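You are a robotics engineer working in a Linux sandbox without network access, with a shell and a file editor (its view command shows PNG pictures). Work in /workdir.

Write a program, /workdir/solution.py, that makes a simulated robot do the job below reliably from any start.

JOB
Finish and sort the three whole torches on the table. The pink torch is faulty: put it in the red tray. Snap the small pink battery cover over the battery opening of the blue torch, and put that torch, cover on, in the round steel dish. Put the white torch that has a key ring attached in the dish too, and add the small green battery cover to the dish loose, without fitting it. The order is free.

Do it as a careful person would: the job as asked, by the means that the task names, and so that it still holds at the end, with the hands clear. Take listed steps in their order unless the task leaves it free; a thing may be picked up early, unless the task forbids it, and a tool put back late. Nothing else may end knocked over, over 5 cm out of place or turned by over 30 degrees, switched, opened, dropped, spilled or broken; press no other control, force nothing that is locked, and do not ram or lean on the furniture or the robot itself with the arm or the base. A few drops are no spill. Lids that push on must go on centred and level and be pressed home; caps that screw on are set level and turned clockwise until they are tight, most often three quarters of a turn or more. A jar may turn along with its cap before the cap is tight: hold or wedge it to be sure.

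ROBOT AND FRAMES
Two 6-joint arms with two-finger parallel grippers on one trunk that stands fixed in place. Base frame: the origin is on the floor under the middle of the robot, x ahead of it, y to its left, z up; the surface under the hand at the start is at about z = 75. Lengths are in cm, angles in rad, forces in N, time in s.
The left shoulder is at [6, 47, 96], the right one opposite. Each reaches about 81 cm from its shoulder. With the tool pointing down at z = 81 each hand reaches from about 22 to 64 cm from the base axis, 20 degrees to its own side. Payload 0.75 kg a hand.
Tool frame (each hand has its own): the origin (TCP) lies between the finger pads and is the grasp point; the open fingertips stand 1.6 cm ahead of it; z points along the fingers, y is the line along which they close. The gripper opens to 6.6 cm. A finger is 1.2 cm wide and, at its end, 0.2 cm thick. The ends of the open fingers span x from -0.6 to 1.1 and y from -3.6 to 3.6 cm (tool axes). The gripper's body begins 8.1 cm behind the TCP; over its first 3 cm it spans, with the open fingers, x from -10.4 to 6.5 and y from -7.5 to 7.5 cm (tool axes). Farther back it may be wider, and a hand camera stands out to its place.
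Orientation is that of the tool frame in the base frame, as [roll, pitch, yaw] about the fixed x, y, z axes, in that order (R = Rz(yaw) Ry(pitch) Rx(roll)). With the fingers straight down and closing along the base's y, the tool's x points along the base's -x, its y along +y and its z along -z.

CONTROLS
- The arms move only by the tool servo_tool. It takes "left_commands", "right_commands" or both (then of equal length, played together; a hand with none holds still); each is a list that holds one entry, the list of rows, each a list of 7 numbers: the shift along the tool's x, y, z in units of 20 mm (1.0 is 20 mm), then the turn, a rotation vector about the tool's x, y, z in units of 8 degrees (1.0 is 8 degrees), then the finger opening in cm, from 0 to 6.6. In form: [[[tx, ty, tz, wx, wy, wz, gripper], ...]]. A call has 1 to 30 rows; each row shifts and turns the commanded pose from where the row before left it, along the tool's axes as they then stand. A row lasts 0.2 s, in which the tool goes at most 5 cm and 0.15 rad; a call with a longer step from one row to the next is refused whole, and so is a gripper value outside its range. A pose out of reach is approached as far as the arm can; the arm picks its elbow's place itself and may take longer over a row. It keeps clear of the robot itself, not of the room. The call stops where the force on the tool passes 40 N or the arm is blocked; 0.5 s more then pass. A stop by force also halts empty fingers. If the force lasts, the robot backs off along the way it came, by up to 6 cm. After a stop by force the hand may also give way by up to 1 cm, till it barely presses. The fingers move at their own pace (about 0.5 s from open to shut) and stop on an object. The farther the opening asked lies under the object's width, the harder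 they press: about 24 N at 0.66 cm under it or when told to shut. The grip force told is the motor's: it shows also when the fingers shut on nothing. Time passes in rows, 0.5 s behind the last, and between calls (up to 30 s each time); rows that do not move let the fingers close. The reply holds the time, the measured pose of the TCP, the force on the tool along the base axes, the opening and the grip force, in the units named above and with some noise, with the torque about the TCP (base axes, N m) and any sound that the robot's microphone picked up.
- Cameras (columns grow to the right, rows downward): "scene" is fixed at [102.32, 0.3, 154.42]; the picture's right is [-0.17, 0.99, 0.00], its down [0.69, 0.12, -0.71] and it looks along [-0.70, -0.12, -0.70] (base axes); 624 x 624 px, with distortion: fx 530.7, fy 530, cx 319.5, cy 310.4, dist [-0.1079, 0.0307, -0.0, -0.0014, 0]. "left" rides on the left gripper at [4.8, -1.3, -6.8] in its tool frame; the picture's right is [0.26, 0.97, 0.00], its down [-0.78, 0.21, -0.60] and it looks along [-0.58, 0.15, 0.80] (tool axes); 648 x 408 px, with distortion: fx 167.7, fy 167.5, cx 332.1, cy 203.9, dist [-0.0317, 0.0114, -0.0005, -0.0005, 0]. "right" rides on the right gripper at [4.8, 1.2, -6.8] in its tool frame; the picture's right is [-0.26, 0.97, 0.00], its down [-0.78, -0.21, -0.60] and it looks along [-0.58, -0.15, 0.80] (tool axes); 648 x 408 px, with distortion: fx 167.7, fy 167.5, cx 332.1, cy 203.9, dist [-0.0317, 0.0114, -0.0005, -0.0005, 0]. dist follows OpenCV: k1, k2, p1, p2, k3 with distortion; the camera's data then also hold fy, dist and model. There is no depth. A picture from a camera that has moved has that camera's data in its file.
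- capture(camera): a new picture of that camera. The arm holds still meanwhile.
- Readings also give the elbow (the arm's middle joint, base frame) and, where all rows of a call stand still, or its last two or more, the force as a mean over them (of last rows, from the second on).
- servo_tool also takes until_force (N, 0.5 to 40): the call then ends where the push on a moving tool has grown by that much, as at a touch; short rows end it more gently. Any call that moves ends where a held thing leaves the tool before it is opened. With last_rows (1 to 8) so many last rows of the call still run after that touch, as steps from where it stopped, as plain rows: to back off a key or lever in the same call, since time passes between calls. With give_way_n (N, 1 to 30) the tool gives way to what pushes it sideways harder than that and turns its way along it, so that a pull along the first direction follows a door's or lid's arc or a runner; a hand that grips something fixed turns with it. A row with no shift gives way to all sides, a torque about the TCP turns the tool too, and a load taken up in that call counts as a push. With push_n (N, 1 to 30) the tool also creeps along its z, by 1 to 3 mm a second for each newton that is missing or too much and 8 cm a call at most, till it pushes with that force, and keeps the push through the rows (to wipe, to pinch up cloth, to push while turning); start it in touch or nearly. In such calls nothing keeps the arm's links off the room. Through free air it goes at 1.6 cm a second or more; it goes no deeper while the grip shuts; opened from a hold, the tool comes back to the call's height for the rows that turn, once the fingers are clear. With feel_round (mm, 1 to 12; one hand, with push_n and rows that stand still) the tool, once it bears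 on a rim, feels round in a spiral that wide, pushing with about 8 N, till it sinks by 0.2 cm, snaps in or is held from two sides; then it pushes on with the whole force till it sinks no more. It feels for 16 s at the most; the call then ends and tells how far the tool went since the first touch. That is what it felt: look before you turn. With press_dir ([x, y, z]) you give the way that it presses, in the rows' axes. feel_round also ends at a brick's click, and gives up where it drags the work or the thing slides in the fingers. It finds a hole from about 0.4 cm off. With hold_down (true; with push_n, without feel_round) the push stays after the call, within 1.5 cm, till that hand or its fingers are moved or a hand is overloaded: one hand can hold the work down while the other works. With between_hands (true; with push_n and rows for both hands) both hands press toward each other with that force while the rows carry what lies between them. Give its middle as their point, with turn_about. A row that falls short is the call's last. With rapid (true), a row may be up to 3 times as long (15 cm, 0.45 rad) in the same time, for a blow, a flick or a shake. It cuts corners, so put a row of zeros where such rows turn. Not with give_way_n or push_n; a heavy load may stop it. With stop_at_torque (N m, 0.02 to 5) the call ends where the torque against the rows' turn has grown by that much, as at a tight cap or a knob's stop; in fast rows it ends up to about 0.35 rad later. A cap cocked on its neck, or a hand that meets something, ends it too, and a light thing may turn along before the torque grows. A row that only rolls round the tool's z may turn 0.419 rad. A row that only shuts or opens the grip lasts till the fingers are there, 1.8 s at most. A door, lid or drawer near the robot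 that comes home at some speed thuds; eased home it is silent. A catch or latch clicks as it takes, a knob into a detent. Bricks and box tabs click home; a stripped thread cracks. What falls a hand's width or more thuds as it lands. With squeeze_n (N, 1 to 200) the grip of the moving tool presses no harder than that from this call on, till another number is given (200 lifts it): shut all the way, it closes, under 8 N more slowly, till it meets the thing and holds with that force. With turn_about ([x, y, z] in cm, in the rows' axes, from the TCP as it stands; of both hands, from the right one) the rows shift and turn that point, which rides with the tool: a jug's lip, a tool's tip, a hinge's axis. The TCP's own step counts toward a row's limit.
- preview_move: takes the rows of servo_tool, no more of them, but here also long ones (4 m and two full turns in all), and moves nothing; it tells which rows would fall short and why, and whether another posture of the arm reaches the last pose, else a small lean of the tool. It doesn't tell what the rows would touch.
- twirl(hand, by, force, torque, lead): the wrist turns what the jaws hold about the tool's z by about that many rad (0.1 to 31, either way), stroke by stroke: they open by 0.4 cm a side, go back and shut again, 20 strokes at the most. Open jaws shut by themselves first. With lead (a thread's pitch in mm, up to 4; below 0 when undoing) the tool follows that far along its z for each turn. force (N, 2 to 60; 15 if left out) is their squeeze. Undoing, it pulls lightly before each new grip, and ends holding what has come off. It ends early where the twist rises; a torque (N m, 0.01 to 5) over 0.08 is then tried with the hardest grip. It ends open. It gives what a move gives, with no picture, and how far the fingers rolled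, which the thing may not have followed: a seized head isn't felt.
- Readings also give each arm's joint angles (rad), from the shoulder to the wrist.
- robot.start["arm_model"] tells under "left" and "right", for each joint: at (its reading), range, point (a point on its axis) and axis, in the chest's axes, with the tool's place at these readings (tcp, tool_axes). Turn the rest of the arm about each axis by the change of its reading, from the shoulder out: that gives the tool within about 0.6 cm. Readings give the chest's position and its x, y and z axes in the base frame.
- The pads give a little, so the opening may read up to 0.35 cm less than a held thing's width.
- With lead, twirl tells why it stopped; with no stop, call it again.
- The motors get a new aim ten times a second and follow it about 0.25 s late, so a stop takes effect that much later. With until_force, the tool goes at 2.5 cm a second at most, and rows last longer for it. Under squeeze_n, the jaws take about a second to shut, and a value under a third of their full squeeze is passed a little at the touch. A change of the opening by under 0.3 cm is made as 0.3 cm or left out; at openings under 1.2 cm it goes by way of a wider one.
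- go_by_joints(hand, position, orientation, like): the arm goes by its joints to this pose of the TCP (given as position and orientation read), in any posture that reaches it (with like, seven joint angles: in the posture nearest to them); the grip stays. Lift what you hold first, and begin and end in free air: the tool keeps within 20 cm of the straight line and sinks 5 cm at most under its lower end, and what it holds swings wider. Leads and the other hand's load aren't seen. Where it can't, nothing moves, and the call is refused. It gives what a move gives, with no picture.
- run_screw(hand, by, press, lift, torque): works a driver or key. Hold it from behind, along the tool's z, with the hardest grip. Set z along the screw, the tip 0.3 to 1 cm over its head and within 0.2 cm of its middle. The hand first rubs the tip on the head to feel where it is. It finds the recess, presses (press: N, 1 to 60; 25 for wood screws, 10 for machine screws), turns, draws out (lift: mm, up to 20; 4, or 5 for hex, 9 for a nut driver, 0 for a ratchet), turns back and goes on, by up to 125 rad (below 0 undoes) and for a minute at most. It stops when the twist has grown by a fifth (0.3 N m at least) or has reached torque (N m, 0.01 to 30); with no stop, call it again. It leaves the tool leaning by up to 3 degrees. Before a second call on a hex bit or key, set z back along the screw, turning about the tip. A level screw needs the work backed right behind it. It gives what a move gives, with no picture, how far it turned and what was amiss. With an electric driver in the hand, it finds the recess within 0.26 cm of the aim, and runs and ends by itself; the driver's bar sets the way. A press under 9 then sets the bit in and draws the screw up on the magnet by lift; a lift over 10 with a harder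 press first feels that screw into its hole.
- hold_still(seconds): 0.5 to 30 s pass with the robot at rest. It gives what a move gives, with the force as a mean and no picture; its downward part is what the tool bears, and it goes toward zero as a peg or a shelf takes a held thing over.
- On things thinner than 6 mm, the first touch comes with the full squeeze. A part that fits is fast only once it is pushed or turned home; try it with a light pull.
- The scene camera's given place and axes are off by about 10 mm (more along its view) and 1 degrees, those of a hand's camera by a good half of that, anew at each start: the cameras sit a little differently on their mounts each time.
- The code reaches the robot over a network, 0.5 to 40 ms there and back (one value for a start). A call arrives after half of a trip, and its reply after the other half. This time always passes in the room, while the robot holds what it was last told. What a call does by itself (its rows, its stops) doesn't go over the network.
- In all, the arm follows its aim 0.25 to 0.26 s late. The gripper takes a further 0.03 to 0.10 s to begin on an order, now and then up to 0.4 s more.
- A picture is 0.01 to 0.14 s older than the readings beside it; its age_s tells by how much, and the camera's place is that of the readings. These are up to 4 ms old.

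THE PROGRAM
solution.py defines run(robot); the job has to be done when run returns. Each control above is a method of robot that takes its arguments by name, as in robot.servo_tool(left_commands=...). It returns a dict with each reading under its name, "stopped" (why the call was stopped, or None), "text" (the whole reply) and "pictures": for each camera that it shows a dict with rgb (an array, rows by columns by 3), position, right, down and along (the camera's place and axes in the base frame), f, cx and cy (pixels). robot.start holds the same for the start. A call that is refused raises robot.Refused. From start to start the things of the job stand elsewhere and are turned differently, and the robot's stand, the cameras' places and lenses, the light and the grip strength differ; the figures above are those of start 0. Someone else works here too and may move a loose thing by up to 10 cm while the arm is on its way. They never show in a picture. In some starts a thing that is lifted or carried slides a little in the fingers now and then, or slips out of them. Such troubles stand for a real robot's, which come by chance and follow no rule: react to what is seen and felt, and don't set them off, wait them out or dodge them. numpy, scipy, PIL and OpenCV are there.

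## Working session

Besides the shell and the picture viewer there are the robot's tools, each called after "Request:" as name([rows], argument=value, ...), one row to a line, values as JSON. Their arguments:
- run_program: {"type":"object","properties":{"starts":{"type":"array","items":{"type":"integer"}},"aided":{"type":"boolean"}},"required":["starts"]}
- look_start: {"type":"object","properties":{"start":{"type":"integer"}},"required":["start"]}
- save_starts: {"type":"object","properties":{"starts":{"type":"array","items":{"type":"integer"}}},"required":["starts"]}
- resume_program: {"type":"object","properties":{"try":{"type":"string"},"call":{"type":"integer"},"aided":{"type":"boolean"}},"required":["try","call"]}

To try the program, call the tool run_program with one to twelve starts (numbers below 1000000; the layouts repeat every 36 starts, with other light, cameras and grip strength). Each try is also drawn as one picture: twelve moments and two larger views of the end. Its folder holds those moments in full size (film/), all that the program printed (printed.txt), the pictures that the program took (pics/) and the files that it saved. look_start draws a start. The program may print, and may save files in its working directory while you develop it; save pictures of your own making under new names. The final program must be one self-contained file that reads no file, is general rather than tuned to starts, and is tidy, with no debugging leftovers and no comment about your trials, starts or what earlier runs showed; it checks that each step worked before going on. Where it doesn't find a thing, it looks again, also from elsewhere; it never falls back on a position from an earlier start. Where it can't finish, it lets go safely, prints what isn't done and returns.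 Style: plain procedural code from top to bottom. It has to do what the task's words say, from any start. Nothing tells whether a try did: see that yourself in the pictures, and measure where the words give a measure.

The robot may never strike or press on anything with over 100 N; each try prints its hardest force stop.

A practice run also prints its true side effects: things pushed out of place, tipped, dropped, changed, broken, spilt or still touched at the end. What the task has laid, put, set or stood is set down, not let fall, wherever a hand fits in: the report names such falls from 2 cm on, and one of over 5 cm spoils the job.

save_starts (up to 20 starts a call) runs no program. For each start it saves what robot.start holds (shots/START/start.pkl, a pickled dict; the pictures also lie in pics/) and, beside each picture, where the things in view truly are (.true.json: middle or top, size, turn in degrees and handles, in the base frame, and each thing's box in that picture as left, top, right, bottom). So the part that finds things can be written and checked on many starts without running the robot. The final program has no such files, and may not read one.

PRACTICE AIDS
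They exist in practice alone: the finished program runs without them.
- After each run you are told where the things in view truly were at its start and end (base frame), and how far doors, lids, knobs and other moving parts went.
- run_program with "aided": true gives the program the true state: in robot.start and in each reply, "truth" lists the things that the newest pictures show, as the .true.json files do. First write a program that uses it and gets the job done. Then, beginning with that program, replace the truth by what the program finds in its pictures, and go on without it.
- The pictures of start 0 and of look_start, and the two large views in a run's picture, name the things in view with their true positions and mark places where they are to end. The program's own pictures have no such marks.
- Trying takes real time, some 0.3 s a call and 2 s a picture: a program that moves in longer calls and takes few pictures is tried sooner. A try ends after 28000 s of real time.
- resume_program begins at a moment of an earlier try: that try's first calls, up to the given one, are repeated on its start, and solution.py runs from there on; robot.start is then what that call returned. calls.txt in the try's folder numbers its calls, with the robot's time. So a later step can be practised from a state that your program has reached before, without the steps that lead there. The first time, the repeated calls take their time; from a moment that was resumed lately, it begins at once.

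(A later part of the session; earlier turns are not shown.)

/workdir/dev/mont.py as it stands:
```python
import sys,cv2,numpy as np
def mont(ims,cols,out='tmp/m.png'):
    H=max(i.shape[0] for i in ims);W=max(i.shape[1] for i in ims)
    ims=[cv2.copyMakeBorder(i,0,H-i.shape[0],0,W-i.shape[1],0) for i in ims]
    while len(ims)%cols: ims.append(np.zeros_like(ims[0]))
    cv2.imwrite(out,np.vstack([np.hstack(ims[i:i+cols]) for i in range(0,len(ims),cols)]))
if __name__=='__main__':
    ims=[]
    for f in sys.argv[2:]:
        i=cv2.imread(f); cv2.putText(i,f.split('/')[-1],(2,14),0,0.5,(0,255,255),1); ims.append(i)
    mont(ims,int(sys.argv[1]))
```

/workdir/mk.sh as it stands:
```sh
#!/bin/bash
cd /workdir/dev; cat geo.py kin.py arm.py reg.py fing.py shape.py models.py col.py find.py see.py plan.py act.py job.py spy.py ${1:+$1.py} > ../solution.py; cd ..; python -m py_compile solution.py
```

```bash
cd /workdir; cat dev/job.py; cat dev/util.py dev/crop.py
```

```text
# ---------------------------------------------------------------- the job

def lies_in(thing, vessel):
    return (thing["pose"] is not None and vessel["pose"] is not None
            and np.linalg.norm(thing["pose"][:2, 3] - vessel["pose"][:2, 3]) < 4.6)


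def deliver(world, thing, vessel, aside):
    """One try at bringing a thing into a vessel."""
    if vessel["pose"] is None and not find(world, vessel):
        return False
    holding = [arm for arm in world["arms"] if arm["load"] and arm["load"]["thing"] is thing]
    distances = [np.linalg.norm(vessel["pose"][:2, 3] - arm["chain"]["points"][0, :2]) for arm in world["arms"]]
    arms = [arm for arm, distance in zip(world["arms"], distances) if distance <= max(min(distances), 56)]
    arm = holding[0] if holding else get(world, thing, arms, COVER_STYLES if thing["flat"] else TORCH_STYLES, 3.0)
    if arm and put_in(world, arm, vessel, aside):
        return True
    if arm:
        put_back(world, arm)
    return False


def cover_is_on(world):
    """The cover snaps as it goes home and pops as it comes off."""
    sounds = [word for line in world["sounds"] for word in line.replace(",", " ").split() if word in ("snap", "pop")]
    return sounds[-1:] == ["snap"]


def work_pose(world, holder, placer, cover):
    """Where the torch is to stand so that both hands can work on it and the cover can be picked up."""
    torch = holder["load"]["thing"]
    tree, options = obstacles(world, holder, torch), []
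    grip = make_grip(cover, cover["pose"], FROM_SQUARE_END[0])
    picking = cover["pose"] @ grip["tool"]
    fetching = cKDTree(np.vstack([carry(pose, hand_points(grip["opening"])) for pose in (picking, backed(picking, HOVER))]))
    holding, fitting = hand_points(holder["opening"]), hand_points(grip["width"])
    for spot in level_grid((26, -16), (7, 11), 2.0, TABLE).reshape(-1, 3):
        for yaw in np.radians([60, 75, 90, 105]):
            pose = on_table(*spot[:2], yaw) @ STANDING
            tools = (pose @ inv(holder["load"]["pose"]), pose @ SEAT @ grip["tool"])
            body = np.vstack([carry(pose, TORCH["skin"]), carry(tools[0], holding)])
            cost = pose_cost(holder, tools[0], holding, tree) + pose_cost(placer, tools[1], fitting, tree)
            cost += crowding(tree, body, 2.0) + crowding(fetching, body, 4.0) + abs(yaw - np.pi / 2)
            cost += 0.04 * np.linalg.norm(spot[:2] - [27, -4]) + 0.2 * max(spot[1] + 5 - cover["pose"][1, 3], 0)
            if cost < OUT_OF_REACH and joints_for(placer, tools[1]) is not None:
                options.append((cost, (tools[0], raised(tools[0], CARRY)), pose))
    best = cheapest(holder, options)
    return best[2] if best else None


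def brace_torch(world, holder, pose):
    """Stands the held torch on the table and keeps hold of it."""
    if not carry_over(holder, pose @ inv(holder["load"]["pose"])):
        return False
    for height in (1.0, -0.4):
        share = measure_load(world, holder, OPEN_TORCH)
        settle(holder, raised(pose @ inv(holder["load"]["pose"]), height), 0.1, 2 if height > 0 else 1)
        if not still_holds(holder):
            return False
    send(holder, [raised(holder["aim"], -0.5)] * 2)
    return measure_load(world, holder, OPEN_TORCH) > 0.6 and still_holds(holder)


def cover_on_torch(holder, guess):
    """The cover's pose in the torch's frame as the holding hand's camera sees it, and the share of its outline."""
    view = snap_view(holder)
    view["pose"] = inv(holder["load"]["pose"]) @ holder["mount"]
    return fit_pose(COVER, guess, [view], pinkness, [0.4, 0.4, 0.03, 0.02, 0.02, 0.05], (8, 4, 2, 2))


def line_up(holder, placer):
    """Corrects the placing hand's drift by the holding hand's picture; returns the cover's distance from its seat."""
    still_holds(holder)
    torch = holder["load"]["thing"]["pose"]
    believed = inv(torch) @ tool_pose(placer) @ placer["load"]["pose"]
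    seen, share = cover_on_torch(holder, believed)
    trace(" line up", round(share, 2), gap(SEAT, believed), gap(SEAT, seen))
    if share < 0.35:
        return np.inf
    placer["drift"][:3] += torch[:3, :3] @ (seen[:3, 3] - believed[:3, 3])
    return np.linalg.norm(seen[:2, 3] - SEAT[:2, 3])


def press_cover(world, holder, placer):
    """One try at lowering the held cover onto the opening and pressing it home."""
    def above_seat(height):
        return holder["load"]["thing"]["pose"] @ frame([0, 0, height]) @ SEAT @ inv(placer["load"]["pose"])

    settle(placer, above_seat(1.2), 0.1, 2)
    if not still_holds(placer):
        return
    measure_load(world, placer, image=pinkness)
    line_up(holder, placer)
    for height in (0.6, 0.25, 0.15, 0.15):
        creep(placer, above_seat(height))
        if not still_holds(placer):
            return
        off = line_up(holder, placer)
        if height < 0.3 and off < 0.1:
            break
    start = placer["aim"]
    for depth in np.arange(0.4, 3.7, 0.4) if off < 0.25 else ():
        through = send(placer, [raised(start, back - depth) for back in (0.27, 0.13, 0)])
        trace(" press", round(depth, 1), placer["force"])
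        if cover_is_on(world) or not through or placer["force"][2] > 27:
            break
    move(placer, raised(tool_pose(placer), -0.15 if cover_is_on(world) else 1.3))


def fit_cover(world):
    """One try at snapping the pink cover on: the right hand steadies the torch, the left one presses."""
    placer, holder = world["arms"]
    torch, cover = world["things"]["blue torch"], world["things"]["pink cover"]
    if cover["pose"] is None and not find(world, cover):
        return
    if not holder["load"]:
        if torch["pose"] is None and not find(world, torch):
            return
        if not get(world, torch, [holder], FROM_TAIL):
            return
    pose = work_pose(world, holder, placer, cover)
    trace("work at", pose)
    if pose is None or not brace_torch(world, holder, pose):
        put_back(world, holder)
        return
    if not get(world, cover, [placer], FROM_SQUARE_END):
        return
    ahead = torch["pose"] @ frame([4, 0, 1.8]) @ SEAT @ inv(placer["load"]["pose"])
    if carry_over(placer, ahead):
        measure_load(world, placer, image=pinkness)
        for _ in range(4):
            if still_holds(placer) and not cover_is_on(world):
                press_cover(world, holder, placer)
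    if cover_is_on(world):
        let_go(placer)
        cover["pose"] = None
        trace("seated", cover_on_torch(holder, SEAT))
    elif still_holds(placer):
        move(placer, ahead)
        put_back(world, placer)
    park(placer)


def run(robot):
    sounds = []
    world = {"robot": robot, "sounds": sounds, "things": make_things(),
             "arms": [make_arm(robot, side, sounds) for side in ("left", "right")]}
    survey(world)
    things, view = world["things"], scene_view(world)
    for thing in things.values():
        sight(world, view, thing)
        trace(thing["name"], thing["pose"])
    for name, vessel, aside in (("pink torch", "tray", 0), ("green cover", "dish", 0), ("white torch", "dish", 1.8),
                                ("blue torch", "dish", -2.0)):
        for _ in range(4):
            if name == "blue torch" and not cover_is_on(world):
                fit_cover(world)
            if (name != "blue torch" or cover_is_on(world)) and deliver(world, things[name], things[vessel], aside):
                break
    for arm in world["arms"]:
        put_back(world, arm)
        park(arm)
import pickle, json, sys, time, glob, os
import numpy as np, cv2
np.set_printoptions(suppress=True,linewidth=220,precision=3)
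sys.path.insert(0,'/workdir/dev')
from mont import mont
def load_log(d):
    L=pickle.load(open(d+'/log.pkl','rb'))
    for r in L:
        for c,p in r['pictures'].items(): p['rgb']=cv2.imdecode(p['rgb'],cv2.IMREAD_COLOR)
    return L
def load_start(i): return pickle.load(open(f'/workdir/shots/{i}/start.pkl','rb'))
def truth(i):
    T={}
    for c in ['scene','left','right']:
        for t in json.load(open(f'/workdir/shots/{i}/pics/000_{c}.true.json'))['things']:
            n=t['name']
            if n=='torch': n='white' if t['tilt']>50 else 'pink'
            if n=='covered torch': n='blue'
            if n=='battery cover': n='pc' if t['centre'][1]>-3 and t['yaw']==90 else 'gc'
            n={'steel parts dish':'dish','red reject tray':'tray'}.get(n,n)
            T.setdefault(n,t)
    return T
def use(*names):
    g=sys._getframe(1).f_globals
    for n in names: exec(compile(open(f'/workdir/dev/{n}.py').read(),n+'.py','exec'),g)
def deg(s): return np.r_[s[:3],np.degrees(s[3:6])].round(2)
import sys,glob; sys.path.insert(0,'/workdir/dev')
from util import *
d=glob.glob('runs/'+sys.argv[1]+'*')[0]; w=int(sys.argv[2]); ims=[]
for n in sys.argv[3:]:
    for f in (sorted(glob.glob(d+'/pics/*.png'))[slice(*[int(x) if x else None for x in n.split(':')])] if ':' in n else glob.glob(d+'/pics/%03d_*.png'%int(n))):
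        i=cv2.imread(f)
        if 'scene' not in f and w:
            c=(332,190); i=cv2.copyMakeBorder(i,100,100,0,0,0)[c[1]+100-w//2:c[1]+100+w//2,c[0]-w//2:c[0]+w//2]; i=cv2.resize(i,(400,400),interpolation=cv2.INTER_CUBIC)
        cv2.putText(i,f.split('/')[-1],(2,14),0,0.5,(0,255,255),1); ims.append(i)
mont(ims,4 if w else 3)
```

```bash
cd /workdir; ./mk.sh; ls runs | tail -3
```

```text
018_start0
019_start0
020_start0
```

Request:
run_program(starts=[0], aided=true)

```text
start 0: the program ran to its end; ended at 687 s after 433 calls; force stops 7, the hardest at 56 N; side effects: none; picture: runs/022_start0/film.png
truly, at the start (base frame, cm): torch middle [47.0, 13.6, 76.5], turned 27.0 degrees; red reject tray middle [25.6, 23.2, 76.7], turned 152.0 degrees; covered torch middle [24.8, 6.5, 76.5], turned -31.0 degrees; steel parts dish middle [41.7, -13.1, 76.7], turned -73.0 degrees; battery cover middle [21.7, -24.2, 75.2], turned 134.0 degrees; torch middle [64.9, -22.9, 76.2], turned -69.0 degrees; battery cover middle [35.0, 10.0, 75.2], turned 90.0 degrees; index card middle [51.0, -57.0, 75.1], turned 90.0 degrees; microfibre cloth middle [29.8, -66.3, 75.3], its own corners [[40.6, -76.5, 75.3], [40.1, -56.1, 75.3], [19.5, -56.5, 75.3], [20.0, -76.9, 75.4]], 100% lying open; hair tie middle [66.7, -36.2, 81.1], turned 90.0 degrees; mating upper half middle [57.0, 13.8, 75.7], turned 41.0 degrees; tuck box lid middle [67.0, -37.0, 80.4], turned to -0.0 degrees (shut 0.0, open 150.0); sponge middle [64.5, -56.0, 76.6]; lower shell middle [58.5, 9.9, 75.7], turned 71.0 degrees; light module middle [58.4, 3.9, 75.7], turned -131.0 degrees; tuck box middle [66.7, -37.0, 77.7], turned 90.0 degrees
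truly, at the end (base frame, cm): torch middle [25.4, 24.6, 76.9], turned 131.0 degrees; red reject tray middle [25.4, 24.2, 76.7], turned 151.0 degrees; covered torch middle [32.4, -1.6, 76.2], turned 79.0 degrees; steel parts dish middle [41.8, -13.1, 76.7], turned -74.0 degrees; battery cover middle [41.9, -13.4, 75.6], turned 42.0 degrees; torch middle [40.9, -11.8, 76.8], turned -136.0 degrees; microfibre cloth middle [29.8, -66.3, 75.3], its own corners [[40.6, -76.5, 75.3], [40.1, -56.1, 75.3], [19.5, -56.5, 75.3], [20.0, -76.9, 75.4]], 100% lying open; index card middle [51.0, -57.0, 75.1], turned 90.0 degrees; battery cover middle [34.4, 11.4, 75.2], turned 109.0 degrees; hair tie middle [66.7, -36.2, 81.1], turned 90.0 degrees; tuck box lid middle [67.0, -37.0, 80.4], turned to -0.0 degrees (shut 0.0, open 150.0); tuck box middle [66.7, -37.0, 77.7], turned 90.0 degrees
truly, parts that move: tuck box lid turns from 0 (shut) to 150 (open) degrees: -0 at the start, -0 to -0 on the way, -0 at the end; press ram slides from 0 (shut) to 52 (open) mm: -0 at the start, -0 to -0 on the way, -0 at the end; screwdriver direction slider slides from 0 (shut) to 7 (open) mm: 0 at the start, 0 to 0 on the way, 0 at the end; press lever turns from 0 (shut) to 100 (open) degrees: -0 at the start, -0 to -0 on the way, -0 at the end; torch button slides from 0 (shut) to 1 (open) mm: -0 at the start, -0 to -0 on the way, -0 at the end; module switch slides from 0 (shut) to 0 (open) mm: -0 at the start, -0 to -0 on the way, -0 at the end
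```

```bash
cd /workdir; cat runs/022_start0/trace.txt | cut -c1-230; cat runs/022_start0/printed.txt | tail
```

```text
5       T []
7       T []
9       T [('tor', 47.0, 13.6, 76.5, 27.0, 7), ('bat', 35.0, 10.0, 75.2, 90.0, 0)]
11       T [('cov', 24.8, 6.5, 76.5, -31.0, 7), ('bat', 35.0, 10.0, 75.2, 90.0, 0)]
13       T []
17       T []
19       T []
21       T []
23       T []
25       T [('bat', 21.7, -24.2, 75.2, 134.0, 0)]
26 map 7
27 dish <[ 41.98 -13.18  75.01] [-0.  2.  0.]>
27 tray <[25.55 23.26 75.  ] [  0.  -1. 153.]>
27 pink torch <[47.12 13.7  76.5 ] [ 0.  7. 28.]>
27 blue torch <[24.85  6.47 76.5 ] [  0.   7. -31.]>
27 white torch <[ 65.36 -22.88  76.2 ] [-98.   0. -68.]>
27 pink cover <[35.14 10.02 75.  ] [-0. -0. 91.]>
27 green cover <[ 21.87 -24.29  75.  ] [  0.  -0. -46.]>
27 get pink torch [0.1] [  0.1 100. ]
30       T [('tor', 47.0, 13.6, 76.5, 27.0, 7)]
30 confirm pink torch 0.91 True <[47.22 13.68 76.52] [ 0.  8. 27.]>
30 pick left pink torch [0. 0.] 1 2.36
33       T [('tor', 47.0, 13.6, 76.5, 27.0, 7)]
33  near True True 1.0 <[47.22 13.69 76.54] [ 0.  8. 27.]>
36       T [('tor', 47.0, 13.6, 76.5, 27.0, 7)]
36  near True True 0.93 <[47.22 13.69 76.54] [-0.  8. 27.]>
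37  at [ 0.03 -0.02 -0.02  0.2  -0.1  -0.2 ]
38  shut 2.19 2.36
38 put in pink torch <[26.28 22.46 78.03] [180.   0. 133.]>
42       T [('tor', 25.0, 23.1, 81.4, 131.0, 7)]
44       T [('tor', 25.3, 23.3, 78.4, 131.0, 7)]
45  at [-0.06 -0.15  0.08 -0.3   0.2  -0.1 ]
47 get green cover [0.6] [100.    0.6]
50       T [('bat', 21.7, -24.2, 75.2, 134.0, 0)]
50 confirm green cover 0.92 True <[ 22.03 -24.37  75.  ] [ -0.   0. 134.]>
52       T [('bat', 21.7, -24.2, 75.2, 134.0, 0)]
52 confirm green cover 0.74 True <[ 21.99 -24.31  74.99] [  0.   0. 133.]>
52 pick right green cover [12.  0.] -1 1.27
55       T [('bat', 21.7, -24.2, 75.2, 134.0, 0)]
55  near True True 0.59 <[ 22.03 -24.23  74.99] [  0.   0. 137.]>
58       T [('bat', 21.7, -24.2, 75.2, 134.0, 0)]
58  near True True 0.62 <[ 21.94 -24.28  74.98] [  0.   0. 134.]>
61  at [-0.15 -0.12  0.02 -0.3   0.1  -0.1 ]
62  shut 1.11 1.27
62 put in green cover <[ 41.42 -13.71  77.19] [-180.   21. -136.]>
66       T [('bat', 40.6, -12.4, 79.8, 43.0, 8)]
68       T [('bat', 41.3, -13.1, 76.9, 44.0, 9)]
69  at [-0.1  -0.03  0.02  0.    0.4   0.1 ]
71 get white torch [2.] [100.   2.]
73       T [('tor', 64.9, -22.9, 76.2, -69.0, 100)]
73 confirm white torch 0.88 True <[ 65.43 -22.86  76.21] [-97.   0. -67.]>
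73 pick right white torch [ 0. 21.] 1 3.18
76       T [('tor', 64.9, -22.9, 76.2, -69.0, 100)]
76  near True True 0.78 <[ 65.42 -22.9   76.22] [-97.   0. -67.]>
79       T [('tor', 64.9, -22.9, 76.2, -69.0, 100)]
79  near True True 0.76 <[ 65.41 -22.89  76.2 ] [-97.  -0. -67.]>
82  at [ 0.09  0.04  0.25  0.1  -0.1  -0.2 ]
83  shut 2.85 3.18
83 put in white torch <[ 41.3  -11.09  78.4 ] [-172.    8. -126.]>
86       T [('bat', 41.6, -13.2, 75.6, 43.0, 0), ('tor', 40.3, -12.6, 81.6, -127.0, 112)]
88       T [('bat', 41.6, -13.2, 75.6, 43.0, 0), ('tor', 40.5, -11.7, 78.6, -127.0, 116)]
89  at [-0.03  0.1  -0.08  0.1   0.    0.2 ]
91 get blue torch [100.] [0.2 0.6]
96       T [('cov', 24.8, 6.5, 76.5, -31.0, 7)]
96 confirm blue torch 0.91 True <[24.99  6.47 76.5 ] [  0.   6. -31.]>
96 pick left blue torch [0. 0.] -1 2.36
99       T [('cov', 24.8, 6.5, 76.5, -31.0, 7)]
99  near True True 0.97 <[24.99  6.47 76.51] [  0.   6. -31.]>
102       T [('cov', 24.8, 6.5, 76.5, -31.0, 7)]
102  near True True 0.77 <[24.99  6.49 76.52] [  0.   6. -31.]>
105  at [-0.03 -0.08  0.14 -0.4  -0.2  -0.1 ]
106  shut 2.19 2.36
106 set down blue torch <[27.   -2.   76.52] [ 0.  6. 90.]>
108       T [('cov', 27.2, -2.4, 81.3, 88.0, 7)]
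108  load True 0.76 [-0.13 -0.01 -0.12 -2.1  -1.7   2.  ]
110       T [('cov', 26.9, -2.0, 77.4, 90.0, 8)]
110  load True 0.78 [ 0.02 -0.   -0.03 -1.    0.3  -0.  ]
114 get blue torch [0.5] [0.4 0.4]
118       T [('cov', 26.8, -1.9, 76.5, 90.0, 7)]
118 confirm blue torch 0.9 True <[27.06 -1.95 76.53] [ 0.  6. 90.]>
118 pick right blue torch [40.  0.] 1 2.36
121       T [('cov', 26.8, -1.9, 76.5, 90.0, 7)]
121  near True True 1.0 <[27.07 -1.95 76.56] [-1.  5. 90.]>
124       T [('cov', 26.8, -1.9, 76.5, 90.0, 7)]
124  near True True 1.0 <[27.07 -1.96 76.56] [-1.  6. 90.]>
125  at [ 0.03  0.05 -0.02  0.1  -0.1   0.1 ]
126  shut 2.16 2.36
126 work at <[26.  -4.  76.5] [ 0.  7. 90.]>
128       T [('cov', 26.1, -3.8, 81.1, 90.0, 8)]
128  load True 0.85 [ 0.14  0.01 -0.02  0.8  -0.4  -0.1 ]
131       T [('cov', 25.7, -3.6, 77.6, 90.0, 7)]
131  load True 0.85 [ 0.    0.01 -0.   -0.1  -0.2  -0.3 ]
134       T [('cov', 26.0, -3.5, 76.6, 90.0, 7)]
134  load True 0.87 [ 0.   -0.   -0.02  0.   -0.1   0.2 ]
134 get pink cover [0.6] [0.2]
136       T [('bat', 35.0, 10.0, 75.2, 90.0, 0)]
136 confirm pink cover 0.94 True <[35.19 10.02 74.99] [-0. -0. 90.]>
136 pick left pink cover [-24.   0.] -1 1.27
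139       T [('bat', 35.0, 10.0, 75.2, 90.0, 0)]
139  near True True 1.0 <[35.19 10.02 74.98] [-0. -1. 90.]>
141       T [('bat', 35.0, 10.0, 75.2, 90.0, 0)]
141  near True True 1.0 <[35.19 10.03 74.96] [-0. -0. 90.]>
144  at [-0.13  0.02 -0.06  0.2   0.1  -0.3 ]
145  shut 1.11 1.27
147       T [('cov', 26.0, -3.5, 76.5, 90.0, 7), ('bat', 26.2, -0.1, 80.1, 91.0, 8)]
147  load True 0.91 [ 0.13 -0.02 -0.11 -2.4  -1.4  -1.6 ]
150       T [('cov', 26.0, -3.5, 76.5, 90.0, 7), ('bat', 25.9, -4.1, 79.6, 90.0, 9)]
150  load True 0.88 [-0.04 -0.    0.03 -1.2   2.3  -0.4 ]
151       T [('cov', 26.0, -3.5, 76.5, 90.0, 7), ('bat', 26.0, -4.1, 79.6, 90.0, 9)]
151  line up 0.66 [ 0.14  0.03  0.99  1.1   2.   -0.7 ] [ 0.1   0.01  1.06  1.4  -0.7  -0.9 ]
161       T [('cov', 26.0, -3.5, 76.5, 90.0, 7), ('bat', 26.0, -4.3, 79.0, 91.0, 7)]
161  line up 0.68 [-0.09 -0.    0.57 -0.1   0.9   0.2 ] [-0.03 -0.07  0.56 -0.    1.1   0.3 ]
171       T [('cov', 26.0, -3.5, 76.5, 90.0, 6), ('bat', 26.0, -4.2, 78.7, 92.0, 11)]
171  line up 0.67 [ 0.01  0.02  0.19 -0.    0.3  -0.1 ] [0.04 0.02 0.16 0.1  1.9  0.4 ]
172  press 0.4 [ 1.1 -1.4  7.9]
173  press 0.8 [-0.2  3.3 12.4]
174  press 1.2 [-3.7 10.9 15.5]
175  press 1.6 [-5.5 15.2 19.4]
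176  press 2.0 [-6.2 16.3 21.2]
177  press 2.4 [-4.5 16.7 22.7]
178  press 2.8 [-6.9 19.3 25.4]
179  press 3.2 [-7.9 21.  28. ]
183       T [('cov', 26.1, -3.6, 76.6, 90.0, 2), ('bat', 26.0, -4.2, 79.9, 91.0, 5)]
183  load True 0.9 [-0.    0.   -0.07 -1.   -1.2  -0.4 ]
184       T [('cov', 26.1, -3.6, 76.6, 90.0, 2), ('bat', 26.1, -4.2, 79.9, 91.0, 5)]
184  line up 0.54 [-0.06 -0.    1.39  1.1  -1.1  -0.1 ] [ 0.1  -0.05  1.43  1.2  -3.1   0.2 ]
197       T [('cov', 26.0, -3.6, 76.6, 90.0, 2), ('bat', 26.1, -4.3, 79.0, 91.0, 4)]
197  line up 0.58 [0.15 0.04 0.54 0.   0.   0.3 ] [-0.02 -0.07  0.55  0.1  -1.5   0.8 ]
201       T [('cov', 26.0, -3.6, 76.6, 90.0, 2), ('bat', 26.0, -4.3, 78.6, 91.0, 4)]
201  line up 0.64 [-0.01 -0.06  0.23 -0.   -0.   -0.2 ] [ 0.02 -0.04  0.24 -0.   -1.5   0.2 ]
202  press 0.4 [-1.8  4.9  6.6]
203  press 0.8 [-4.6 10.  11.3]
204  press 1.2 [-5.2 12.2 15.6]
205  press 1.6 [-5.4 12.4 17.6]
206  press 2.0 [-3.7 11.9 20.5]
207  press 2.4 [-5.  10.7 18.9]
208  press 2.8 [-3.5 10.7 21. ]
209  press 3.2 [-5.8 13.9 23.9]
210  press 3.6 [-5.7 15.7 27.1]
214       T [('cov', 26.2, -3.7, 76.7, 90.0, 9), ('bat', 26.0, -4.3, 80.0, 91.0, 12)]
214  load True 0.88 [-0.11  0.02  0.08 -2.2   3.1  -2.  ]
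215       T [('cov', 26.2, -3.7, 76.7, 90.0, 9), ('bat', 26.0, -4.3, 80.0, 91.0, 12)]
215  line up 0.53 [-0.04  0.03  1.44  2.9   3.1   0.7 ] [0.04 0.16 1.44 2.8  2.9  3.9 ]
227       T [('cov', 26.1, -3.7, 76.7, 90.0, 9), ('bat', 26.2, -4.4, 79.1, 91.0, 12)]
227  line up 0.55 [0.15 0.18 0.6  0.1  0.4  0.2 ] [ 0.04 -0.11  0.59 -0.   -0.2   3.3 ]
230       T [('cov', 26.1, -3.7, 76.7, 90.0, 9), ('bat', 26.1, -4.5, 78.8, 91.0, 13)]
230  line up 0.57 [-0.04 -0.06  0.34  0.2   0.2   0.1 ] [ 0.    0.01  0.33  0.   -0.5   3.5 ]
231  press 0.4 [-4.3  5.7  5.3]
232  press 0.8 [-4.3  7.4  9. ]
233  press 1.2 [-1.5  5.1 11.5]
234  press 1.6 [-7.  15.7 15.7]
235  press 2.0 [-5.5 14.9 15.9]
236  press 2.4 [-6.2 13.6 15.1]
237  press 2.8 [-5.5 12.8 15.2]
238  press 3.2 [-3.7 11.4 15.2]
239  press 3.6 [-4.6 12.  14.3]
243       T [('cov', 26.1, -3.7, 76.7, 90.0, 9), ('bat', 26.1, -4.5, 80.9, 92.0, 13)]
243  load True 0.89 [ 0.01  0.01  0.01 -1.7  -2.5  -1.7 ]
244       T [('cov', 26.1, -3.7, 76.7, 90.0, 9), ('bat', 26.1, -4.5, 80.9, 92.0, 13)]
244  line up 0.57 [-0.21 -0.04  2.28  1.9  -2.    1.2 ] [-0.21  0.02  2.29  2.1  -2.5   5.3 ]
257       T [('cov', 26.1, -3.7, 76.7, 90.0, 9), ('bat', 26.1, -4.6, 79.6, 91.0, 10)]
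257  line up 0.6 [-0.11  0.12  1.1   0.2  -0.1   0.2 ] [-0.09 -0.1   1.1   0.3  -0.7   4.3 ]
263       T [('cov', 26.1, -3.6, 76.7, 90.0, 9), ('bat', 26.1, -4.5, 78.8, 92.0, 10)]
263  line up 0.57 [-0.02 -0.06  0.31  0.1  -0.    0.  ] [-0.06  0.04  0.31  0.1  -0.6   4.  ]
264  press 0.4 [-1.1  2.1  7.5]
265  press 0.8 [-2.6  4.5  9.4]
266  press 1.2 [-2.2  4.6  8.8]
267  press 1.6 [-2.8  4.3  7.2]
268  press 2.0 [-1.5  3.5  7.7]
269  press 2.4 [-1.6  3.   7.5]
270  press 2.8 [-1.7  3.1  7.4]
271  press 3.2 [-2.1  2.9  6.7]
272  press 3.6 [-2.6  3.   7.2]
274 set down pink cover <[35.   -2.   75.01] [ 10.  -0. 105.]>
276       T [('cov', 26.1, -3.6, 76.7, 90.0, 9), ('tor', 40.9, -11.8, 76.8, -136.0, 104), ('bat', 33.8, -3.3, 81.2, 100.0, 23)]
276  load True 0.64 [ 0.06 -0.01 -0.12 -4.6  -4.5  -1.5 ]
280       T [('cov', 26.0, -3.6, 76.7, 90.0, 9), ('bat', 34.8, -2.1, 76.2, 105.0, 16)]
280  load True 0.77 [-0.03  0.02  0.06 -5.2   2.5  -3.2 ]
288 work at <[ 28.  -10.   76.5] [ 0.  7. 90.]>
290       T [('cov', 27.7, -10.2, 81.3, 91.0, 9)]
290  load True 0.9 [ 0.14 -0.02 -0.27  4.5  13.8   3.9 ]
293       T [('cov', 28.0, -9.7, 77.7, 90.0, 7), ('bat', 34.9, -2.2, 75.2, 105.0, 0)]
293  load True 0.92 [ 0.    0.   -0.02  0.1  -0.1  -0.3 ]
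296       T [('cov', 27.9, -9.5, 76.5, 90.0, 5), ('bat', 34.9, -2.2, 75.2, 105.0, 0)]
296  load True 0.91 [ 0.  -0.  -0.   0.1  0.   0.2]
296 get pink cover [0.5] [0.6]
299       T [('bat', 34.9, -2.2, 75.2, 105.0, 0)]
299 confirm pink cover 0.95 True <[35.13 -2.24 74.99] [  0.  -1. 105.]>
301       T [('bat', 34.9, -2.2, 75.2, 105.0, 0)]
301 confirm pink cover 0.96 True <[35.13 -2.24 74.99] [ -0.  -0. 105.]>
301 pick left pink cover [-24.   0.] -1 1.27
304       T [('bat', 34.9, -2.2, 75.2, 105.0, 0)]
304  near True True 1.0 <[35.13 -2.23 74.98] [ -0.  -1. 105.]>
307       T [('bat', 34.9, -2.2, 75.2, 105.0, 0)]
307  near True True 1.0 <[35.13 -2.23 74.95] [ -0.  -1. 105.]>
310  at [-0.19  0.26 -0.22  0.8   0.4  -0.6 ]
311  shut 1.14 1.27
313       T [('cov', 28.0, -9.3, 76.5, 90.0, 5), ('bat', 28.3, -6.1, 81.8, 91.0, 7)]
313  load True 0.92 [ 0.1  -0.01 -0.18 -0.4  -3.2   0.6 ]
314 !! stopped in row 6 (left hand): the force on the tool passed its limit at 40 N (the readings are from after the stop) (hand on the other arm); the commanded pose is now the measured one
315       T [('cov', 28.5, -9.9, 76.7, 88.0, 14), ('bat', 29.0, -10.6, 80.2, 89.0, 45)]
315  load True 0.72 [-0.11  0.02  0.18  9.1  32.5   2.7 ]
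316       T [('cov', 28.6, -9.9, 76.7, 88.0, 14), ('bat', 29.0, -10.6, 80.2, 89.0, 45)]
316  line up 0.02 [ -0.6   -1.2    1.43 -11.    33.4    2.8 ] [ -0.6   -0.89   1.43 -11.    33.4    2.5 ]
329       T [('cov', 28.7, -10.0, 76.7, 89.0, 14), ('tor', 40.9, -11.8, 76.8, -136.0, 104), ('bat', 28.0, -10.3, 79.1, 91.0, 15)]
329  line up 0.74 [ 0.41  0.7   0.71 -3.3   4.9   3.2 ] [ 0.42  0.77  0.74 -3.4   4.1   3.1 ]
330 !! left hand out of reach, approached as far as the arm can: row 1 (row 1: joint 2 at its end (1 is at the shoulder); short by 0.7 cm and 0.017 rad)
331       T [('cov', 28.7, -10.0, 76.7, 89.0, 14), ('tor', 40.9, -11.8, 76.8, -136.0, 104), ('bat', 28.0, -10.3, 79.1, 91.0, 15)]
331  line up 0.68 [ 0.51  0.9   0.73 -3.1   4.9   3.1 ] [ 0.41  0.73  0.75 -3.4   4.2   3.1 ]
332 !! left hand out of reach, approached as far as the arm can: row 1 (row 1: joint 2 at its end (1 is at the shoulder); short by 0.6 cm and 0.017 rad)
333       T [('cov', 28.7, -10.0, 76.7, 89.0, 14), ('tor', 40.9, -11.8, 76.8, -136.0, 104), ('bat', 28.0, -10.3, 79.0, 91.0, 15)]
333  line up 0.72 [ 0.41  0.74  0.7  -3.    4.9   3.1 ] [ 0.42  0.73  0.7  -3.1   4.7   3.1 ]
334 !! left hand out of reach, approached as far as the arm can: row 1 (row 1: joint 2 at its end (1 is at the shoulder); short by 0.5 cm and 0.017 rad)
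335       T [('cov', 28.6, -9.9, 76.7, 89.0, 14), ('tor', 40.9, -11.8, 76.8, -136.0, 104), ('bat', 27.9, -10.2, 78.9, 91.0, 15)]
335  line up 0.71 [ 0.49  0.72  0.56 -2.9   4.7   3.1 ] [ 0.49  0.74  0.57 -3.2   4.2   3.2 ]
336       T [('cov', 28.6, -9.9, 76.7, 89.0, 14), ('tor', 40.9, -11.8, 76.8, -136.0, 104), ('bat', 27.9, -10.2, 78.9, 91.0, 15)]
336  load True 0.64 [-0.37 -0.02  0.02 -0.5  13.   -3.2 ]
337       T [('cov', 28.6, -9.9, 76.7, 89.0, 14), ('tor', 40.9, -11.8, 76.8, -136.0, 104), ('bat', 27.9, -10.2, 78.8, 91.0, 15)]
337  line up 0.39 [ 1.05  0.78  0.31 -2.9  17.    8.1 ] [ 0.76  0.76  0.33 -2.6  16.5   7.  ]
338 !! left hand out of reach, approached as far as the arm can: row 1 (row 1: joint 2 at its end (1 is at the shoulder); short by 0.8 cm and 0.052 rad)
339       T [('cov', 28.6, -9.9, 76.7, 89.0, 14), ('bat', 27.9, -10.3, 78.8, 91.0, 14)]
339  line up 0.37 [ 0.68  0.88  0.29 -2.7  17.3   8.2 ] [ 0.72  0.79  0.31 -2.3  16.9   6.7 ]
340 !! left hand out of reach, approached as far as the arm can: row 1 (row 1: joint 2 at its end (1 is at the shoulder); short by 0.8 cm and 0.052 rad)
341       T [('cov', 28.6, -9.9, 76.7, 89.0, 13), ('bat', 27.8, -10.2, 78.8, 91.0, 14)]
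341  line up 0.35 [ 0.73  0.8   0.31 -2.6  17.4   7.9 ] [ 0.71  0.79  0.33 -2.2  17.    5.8 ]
342 !! left hand out of reach, approached as far as the arm can: row 1 (row 1: joint 2 at its end (1 is at the shoulder); short by 0.8 cm and 0.052 rad)
343       T [('cov', 28.6, -9.9, 76.7, 89.0, 13), ('bat', 27.9, -10.1, 78.9, 90.0, 14)]
343  line up 0.39 [ 0.86  0.72  0.47 -2.6  16.9   7.4 ] [ 0.79  0.74  0.49 -2.2  16.4   5.4 ]
344 !! left hand out of reach, approached as far as the arm can: row 1 (row 1: joint 2 at its end (1 is at the shoulder); short by 0.8 cm and 0.052 rad)
345       T [('cov', 28.6, -9.9, 76.7, 89.0, 13), ('bat', 27.9, -10.1, 78.8, 90.0, 13)]
345  line up 0.36 [ 0.82  0.79  0.35 -2.6  16.9   7.5 ] [ 0.92  0.76  0.37 -2.6  16.6   5.6 ]
346       T [('cov', 28.6, -9.9, 76.7, 89.0, 13), ('tor', 40.9, -11.8, 76.8, -136.0, 104), ('bat', 27.9, -10.1, 78.8, 90.0, 13)]
346  load True 0.73 [-0.24  0.    0.03 -1.7   5.6  -0.2 ]
347       T [('cov', 28.6, -9.9, 76.7, 89.0, 13), ('bat', 27.9, -10.1, 78.8, 90.0, 13)]
347  line up 0.38 [ 1.41  0.8   0.23 -1.   22.3   8.6 ] [ 1.04  0.77  0.24 -0.7  21.9   8.1 ]
348 !! left hand out of reach, approached as far as the arm can: row 1 (row 1: joint 2 at its end (1 is at the shoulder); short by 0.9 cm and 0.07 rad)
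349       T [('cov', 28.6, -9.9, 76.7, 89.0, 13), ('bat', 27.9, -10.1, 78.8, 90.0, 13)]
349  line up 0.39 [ 1.01  0.86  0.27 -1.   22.4   8.6 ] [ 1.03  0.76  0.28 -0.9  21.9   8.1 ]
350 !! left hand out of reach, approached as far as the arm can: row 1 (row 1: joint 2 at its end (1 is at the shoulder); short by 1.1 cm and 0.07 rad)
351       T [('cov', 28.6, -9.9, 76.7, 89.0, 13), ('bat', 27.9, -10.1, 78.8, 90.0, 13)]
351  line up 0.36 [ 1.03  0.75  0.29 -1.   22.4   8.5 ] [ 1.01  0.76  0.31 -0.8  22.1   7.8 ]
352 !! left hand out of reach, approached as far as the arm can: row 1 (row 1: joint 2 at its end (1 is at the shoulder); short by 0.9 cm and 0.07 rad)
353       T [('cov', 28.6, -9.9, 76.7, 89.0, 13), ('bat', 27.9, -10.1, 78.8, 90.0, 13)]
353  line up 0.39 [ 1.01  0.76  0.31 -1.   22.4   8.6 ] [ 1.    0.76  0.32 -0.7  21.9   7.3 ]
354 !! left hand out of reach, approached as far as the arm can: row 1 (row 1: joint 2 at its end (1 is at the shoulder); short by 0.9 cm and 0.07 rad)
355       T [('cov', 28.6, -9.9, 76.7, 89.0, 13), ('bat', 27.9, -10.1, 78.8, 90.0, 13)]
355  line up 0.38 [ 1.    0.76  0.32 -1.   22.4   8.6 ] [ 1.02  0.75  0.34 -0.9  21.6   7.7 ]
356       T [('cov', 28.6, -9.9, 76.7, 89.0, 13), ('tor', 40.9, -11.8, 76.8, -136.0, 104), ('bat', 27.9, -10.1, 78.8, 90.0, 13)]
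356  load True 0.76 [-0.04  0.01  0.06 -0.7  -0.2   0.2 ]
357       T [('cov', 28.6, -9.9, 76.7, 89.0, 13), ('bat', 27.9, -10.1, 78.8, 90.0, 13)]
357  line up 0.35 [ 1.46  0.81  0.18 -0.3  22.1   8.5 ] [ 1.08  0.77  0.19 -0.4  21.7   8.1 ]
358 !! left hand out of reach, approached as far as the arm can: row 1 (row 1: joint 2 at its end (1 is at the shoulder); short by 1.1 cm and 0.07 rad)
359       T [('cov', 28.6, -9.9, 76.7, 89.0, 13), ('bat', 27.9, -10.1, 78.8, 90.0, 13)]
359  line up 0.33 [ 1.42  0.9   0.21 -0.2  22.2   8.5 ] [ 1.07  0.76  0.22 -0.4  22.    8.3 ]
360 !! left hand out of reach, approached as far as the arm can: row 1 (row 1: joint 2 at its end (1 is at the shoulder); short by 1.2 cm and 0.07 rad)
361       T [('cov', 28.6, -9.9, 76.7, 89.0, 13), ('bat', 27.9, -10.1, 78.8, 90.0, 13)]
361  line up 0.35 [ 1.42  0.89  0.21 -0.2  22.2   8.5 ] [ 1.05  0.77  0.22 -0.2  22.3   7.6 ]
362 !! left hand out of reach, approached as far as the arm can: row 1 (row 1: joint 2 at its end (1 is at the shoulder); short by 1.1 cm and 0.07 rad)
363       T [('cov', 28.6, -9.9, 76.7, 89.0, 13), ('bat', 27.9, -10.1, 78.8, 90.0, 13)]
363  line up 0.33 [ 1.42  0.88  0.21 -0.3  22.2   8.5 ] [ 1.05  0.76  0.23 -0.4  22.    7.9 ]
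364 !! left hand out of reach, approached as far as the arm can: row 1 (row 1: joint 2 at its end (1 is at the shoulder); short by 1.1 cm and 0.07 rad)
365       T [('cov', 28.6, -9.9, 76.7, 89.0, 13), ('bat', 27.9, -10.1, 78.8, 90.0, 13)]
365  line up 0.4 [ 1.42  0.88  0.21 -0.3  22.2   8.5 ] [ 1.03  0.75  0.23 -0.2  21.3   7.9 ]
366 set down pink cover <[31.    0.   74.59] [ -5.  47. 105.]>
368       T [('cov', 28.5, -9.8, 76.7, 89.0, 11), ('bat', 31.2, -0.6, 83.5, 99.0, 37)]
368  load True 0.78 [  0.61   0.03  -0.02   6.2  -22.5    3.1 ]
369 !! left hand out of reach, approached as far as the arm can: row 21 (row 21: the arm can't take that pose from this posture; short by 0.5 cm and 0.017 rad)
370       T [('bat', 33.5, 8.5, 75.5, 112.0, 28)]
370  load True 0.75 [  0.08  -0.07  -0.24   3.8  -25.2   -0.9 ]
371 !! left hand out of reach, approached as far as the arm can: row 26 (row 26: the arm can't take that pose from this posture; short by 0.5 cm and 0.035 rad)
372 !! stopped in row 3 (left hand): the force on the tool passed its limit at 47 N (the readings are from after the stop); the commanded pose is now the measured one
374 !! stopped in row 4 (left hand): the force on the tool passed its limit at 46 N (the readings are from after the stop); the commanded pose is now the measured one
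375 !! stopped in row 2 (left hand): the force on the tool passed its limit at 50 N (the readings are from after the stop); the commanded pose is now the measured one
376 !! left hand out of reach, approached as far as the arm can: row 1 (row 1: the arm can't take that pose from this posture; short by 1.6 cm and 0.052 rad)
378 work at <[28.  -6.  76.5] [ 0.  7. 90.]>
380       T [('cov', 28.8, -6.6, 81.4, 88.0, 9)]
380  load True 0.88 [ 0.2  -0.01 -0.25  7.5  11.2   3.5 ]
383       T [('cov', 28.5, -5.6, 77.4, 90.0, 10)]
383  load True 0.9 [ 0.15 -0.03  0.33  0.6  -2.6  -1.6 ]
385       T [('cov', 28.4, -5.3, 77.4, 90.0, 9)]
385  load True 0.9 [-0.  -0.   0.  -0.1  0.   0. ]
385 get pink cover [0.6] [0.2]
388       T [('bat', 32.6, 10.7, 75.2, 111.0, 0)]
388 confirm pink cover 0.54 True <[34.06 10.59 75.  ] [-0. -0. 50.]>
391 work at <[30.  -8.  76.5] [ 0.  7. 90.]>
393       T [('cov', 29.8, -8.0, 81.2, 89.0, 7)]
393  load True 0.89 [-0.   0.   0.   0.  -0.1 -0.1]
395       T [('cov', 29.6, -7.9, 77.4, 90.0, 7)]
395  load True 0.89 [ 0.    0.   -0.01 -0.    0.    0.1 ]
398       T [('cov', 30.0, -7.7, 76.5, 90.0, 6)]
398  load True 0.88 [-0.   -0.    0.01  0.2   0.1   0.1 ]
398 get pink cover [0.6] [0.2]
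401       T [('bat', 32.6, 10.7, 75.2, 111.0, 0)]
401 confirm pink cover 0.86 True <[32.82 10.75 74.98] [  1.  -1. 112.]>
403       T [('bat', 32.6, 10.7, 75.2, 111.0, 0)]
403 confirm pink cover 0.94 True <[32.78 10.73 74.99] [ -0.  -0. 111.]>
403 pick left pink cover [-24.   0.] -1 1.27
406       T [('bat', 32.6, 10.7, 75.2, 111.0, 0)]
406  near True True 1.0 <[32.78 10.72 74.99] [ -0.  -0. 111.]>
409       T [('bat', 32.1, 10.8, 75.2, 110.0, 0)]
409  near True True 1.0 <[32.27 10.77 74.97] [ -0.   0. 111.]>
412 !! stopped in row 3 (left hand): the force on the tool passed its limit at 40 N (the readings are from after the stop); the commanded pose is now the measured one
412  at [-0.06  1.   -0.1   1.8   0.2   1.  ]
413  shut 1.08 1.27
414 !! stopped in row 4 (left hand): the force on the tool passed its limit at 56 N (the readings are from after the stop); the commanded pose is now the measured one
415 !! stopped in row 3 (left hand): the force on the tool passed its limit at 40 N (the readings are from after the stop); the commanded pose is now the measured one
415 set down pink cover <[39.    0.   74.98] [ -0.   0. 180.]>
416 !! left hand out of reach, approached as far as the arm can: row 2 (row 2: joint 6 at its end (1 is at the shoulder); short by 2.2 cm and 0.105 rad)
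418 !! left hand out of reach, approached as far as the arm can: row 11 (row 11: joint 6 at its end (1 is at the shoulder); short by 2.3 cm and 0.035 rad)
421 set down blue torch <[31.   -2.   77.16] [ 13. -16.  90.]>
423       T [('cov', 30.0, -1.8, 81.7, 90.0, 21), ('tor', 40.9, -11.8, 76.8, -136.0, 104)]
423  load True 0.86 [ 0.01  0.02  0.01 -2.7  -0.4  -1.2 ]
426       T [('cov', 30.5, -1.9, 78.1, 90.0, 23), ('tor', 40.9, -11.8, 76.8, -136.0, 104)]
426  load True 0.84 [ 0.    0.01 -0.01 -1.2   0.2  -0.7 ]
433 real time 479
```

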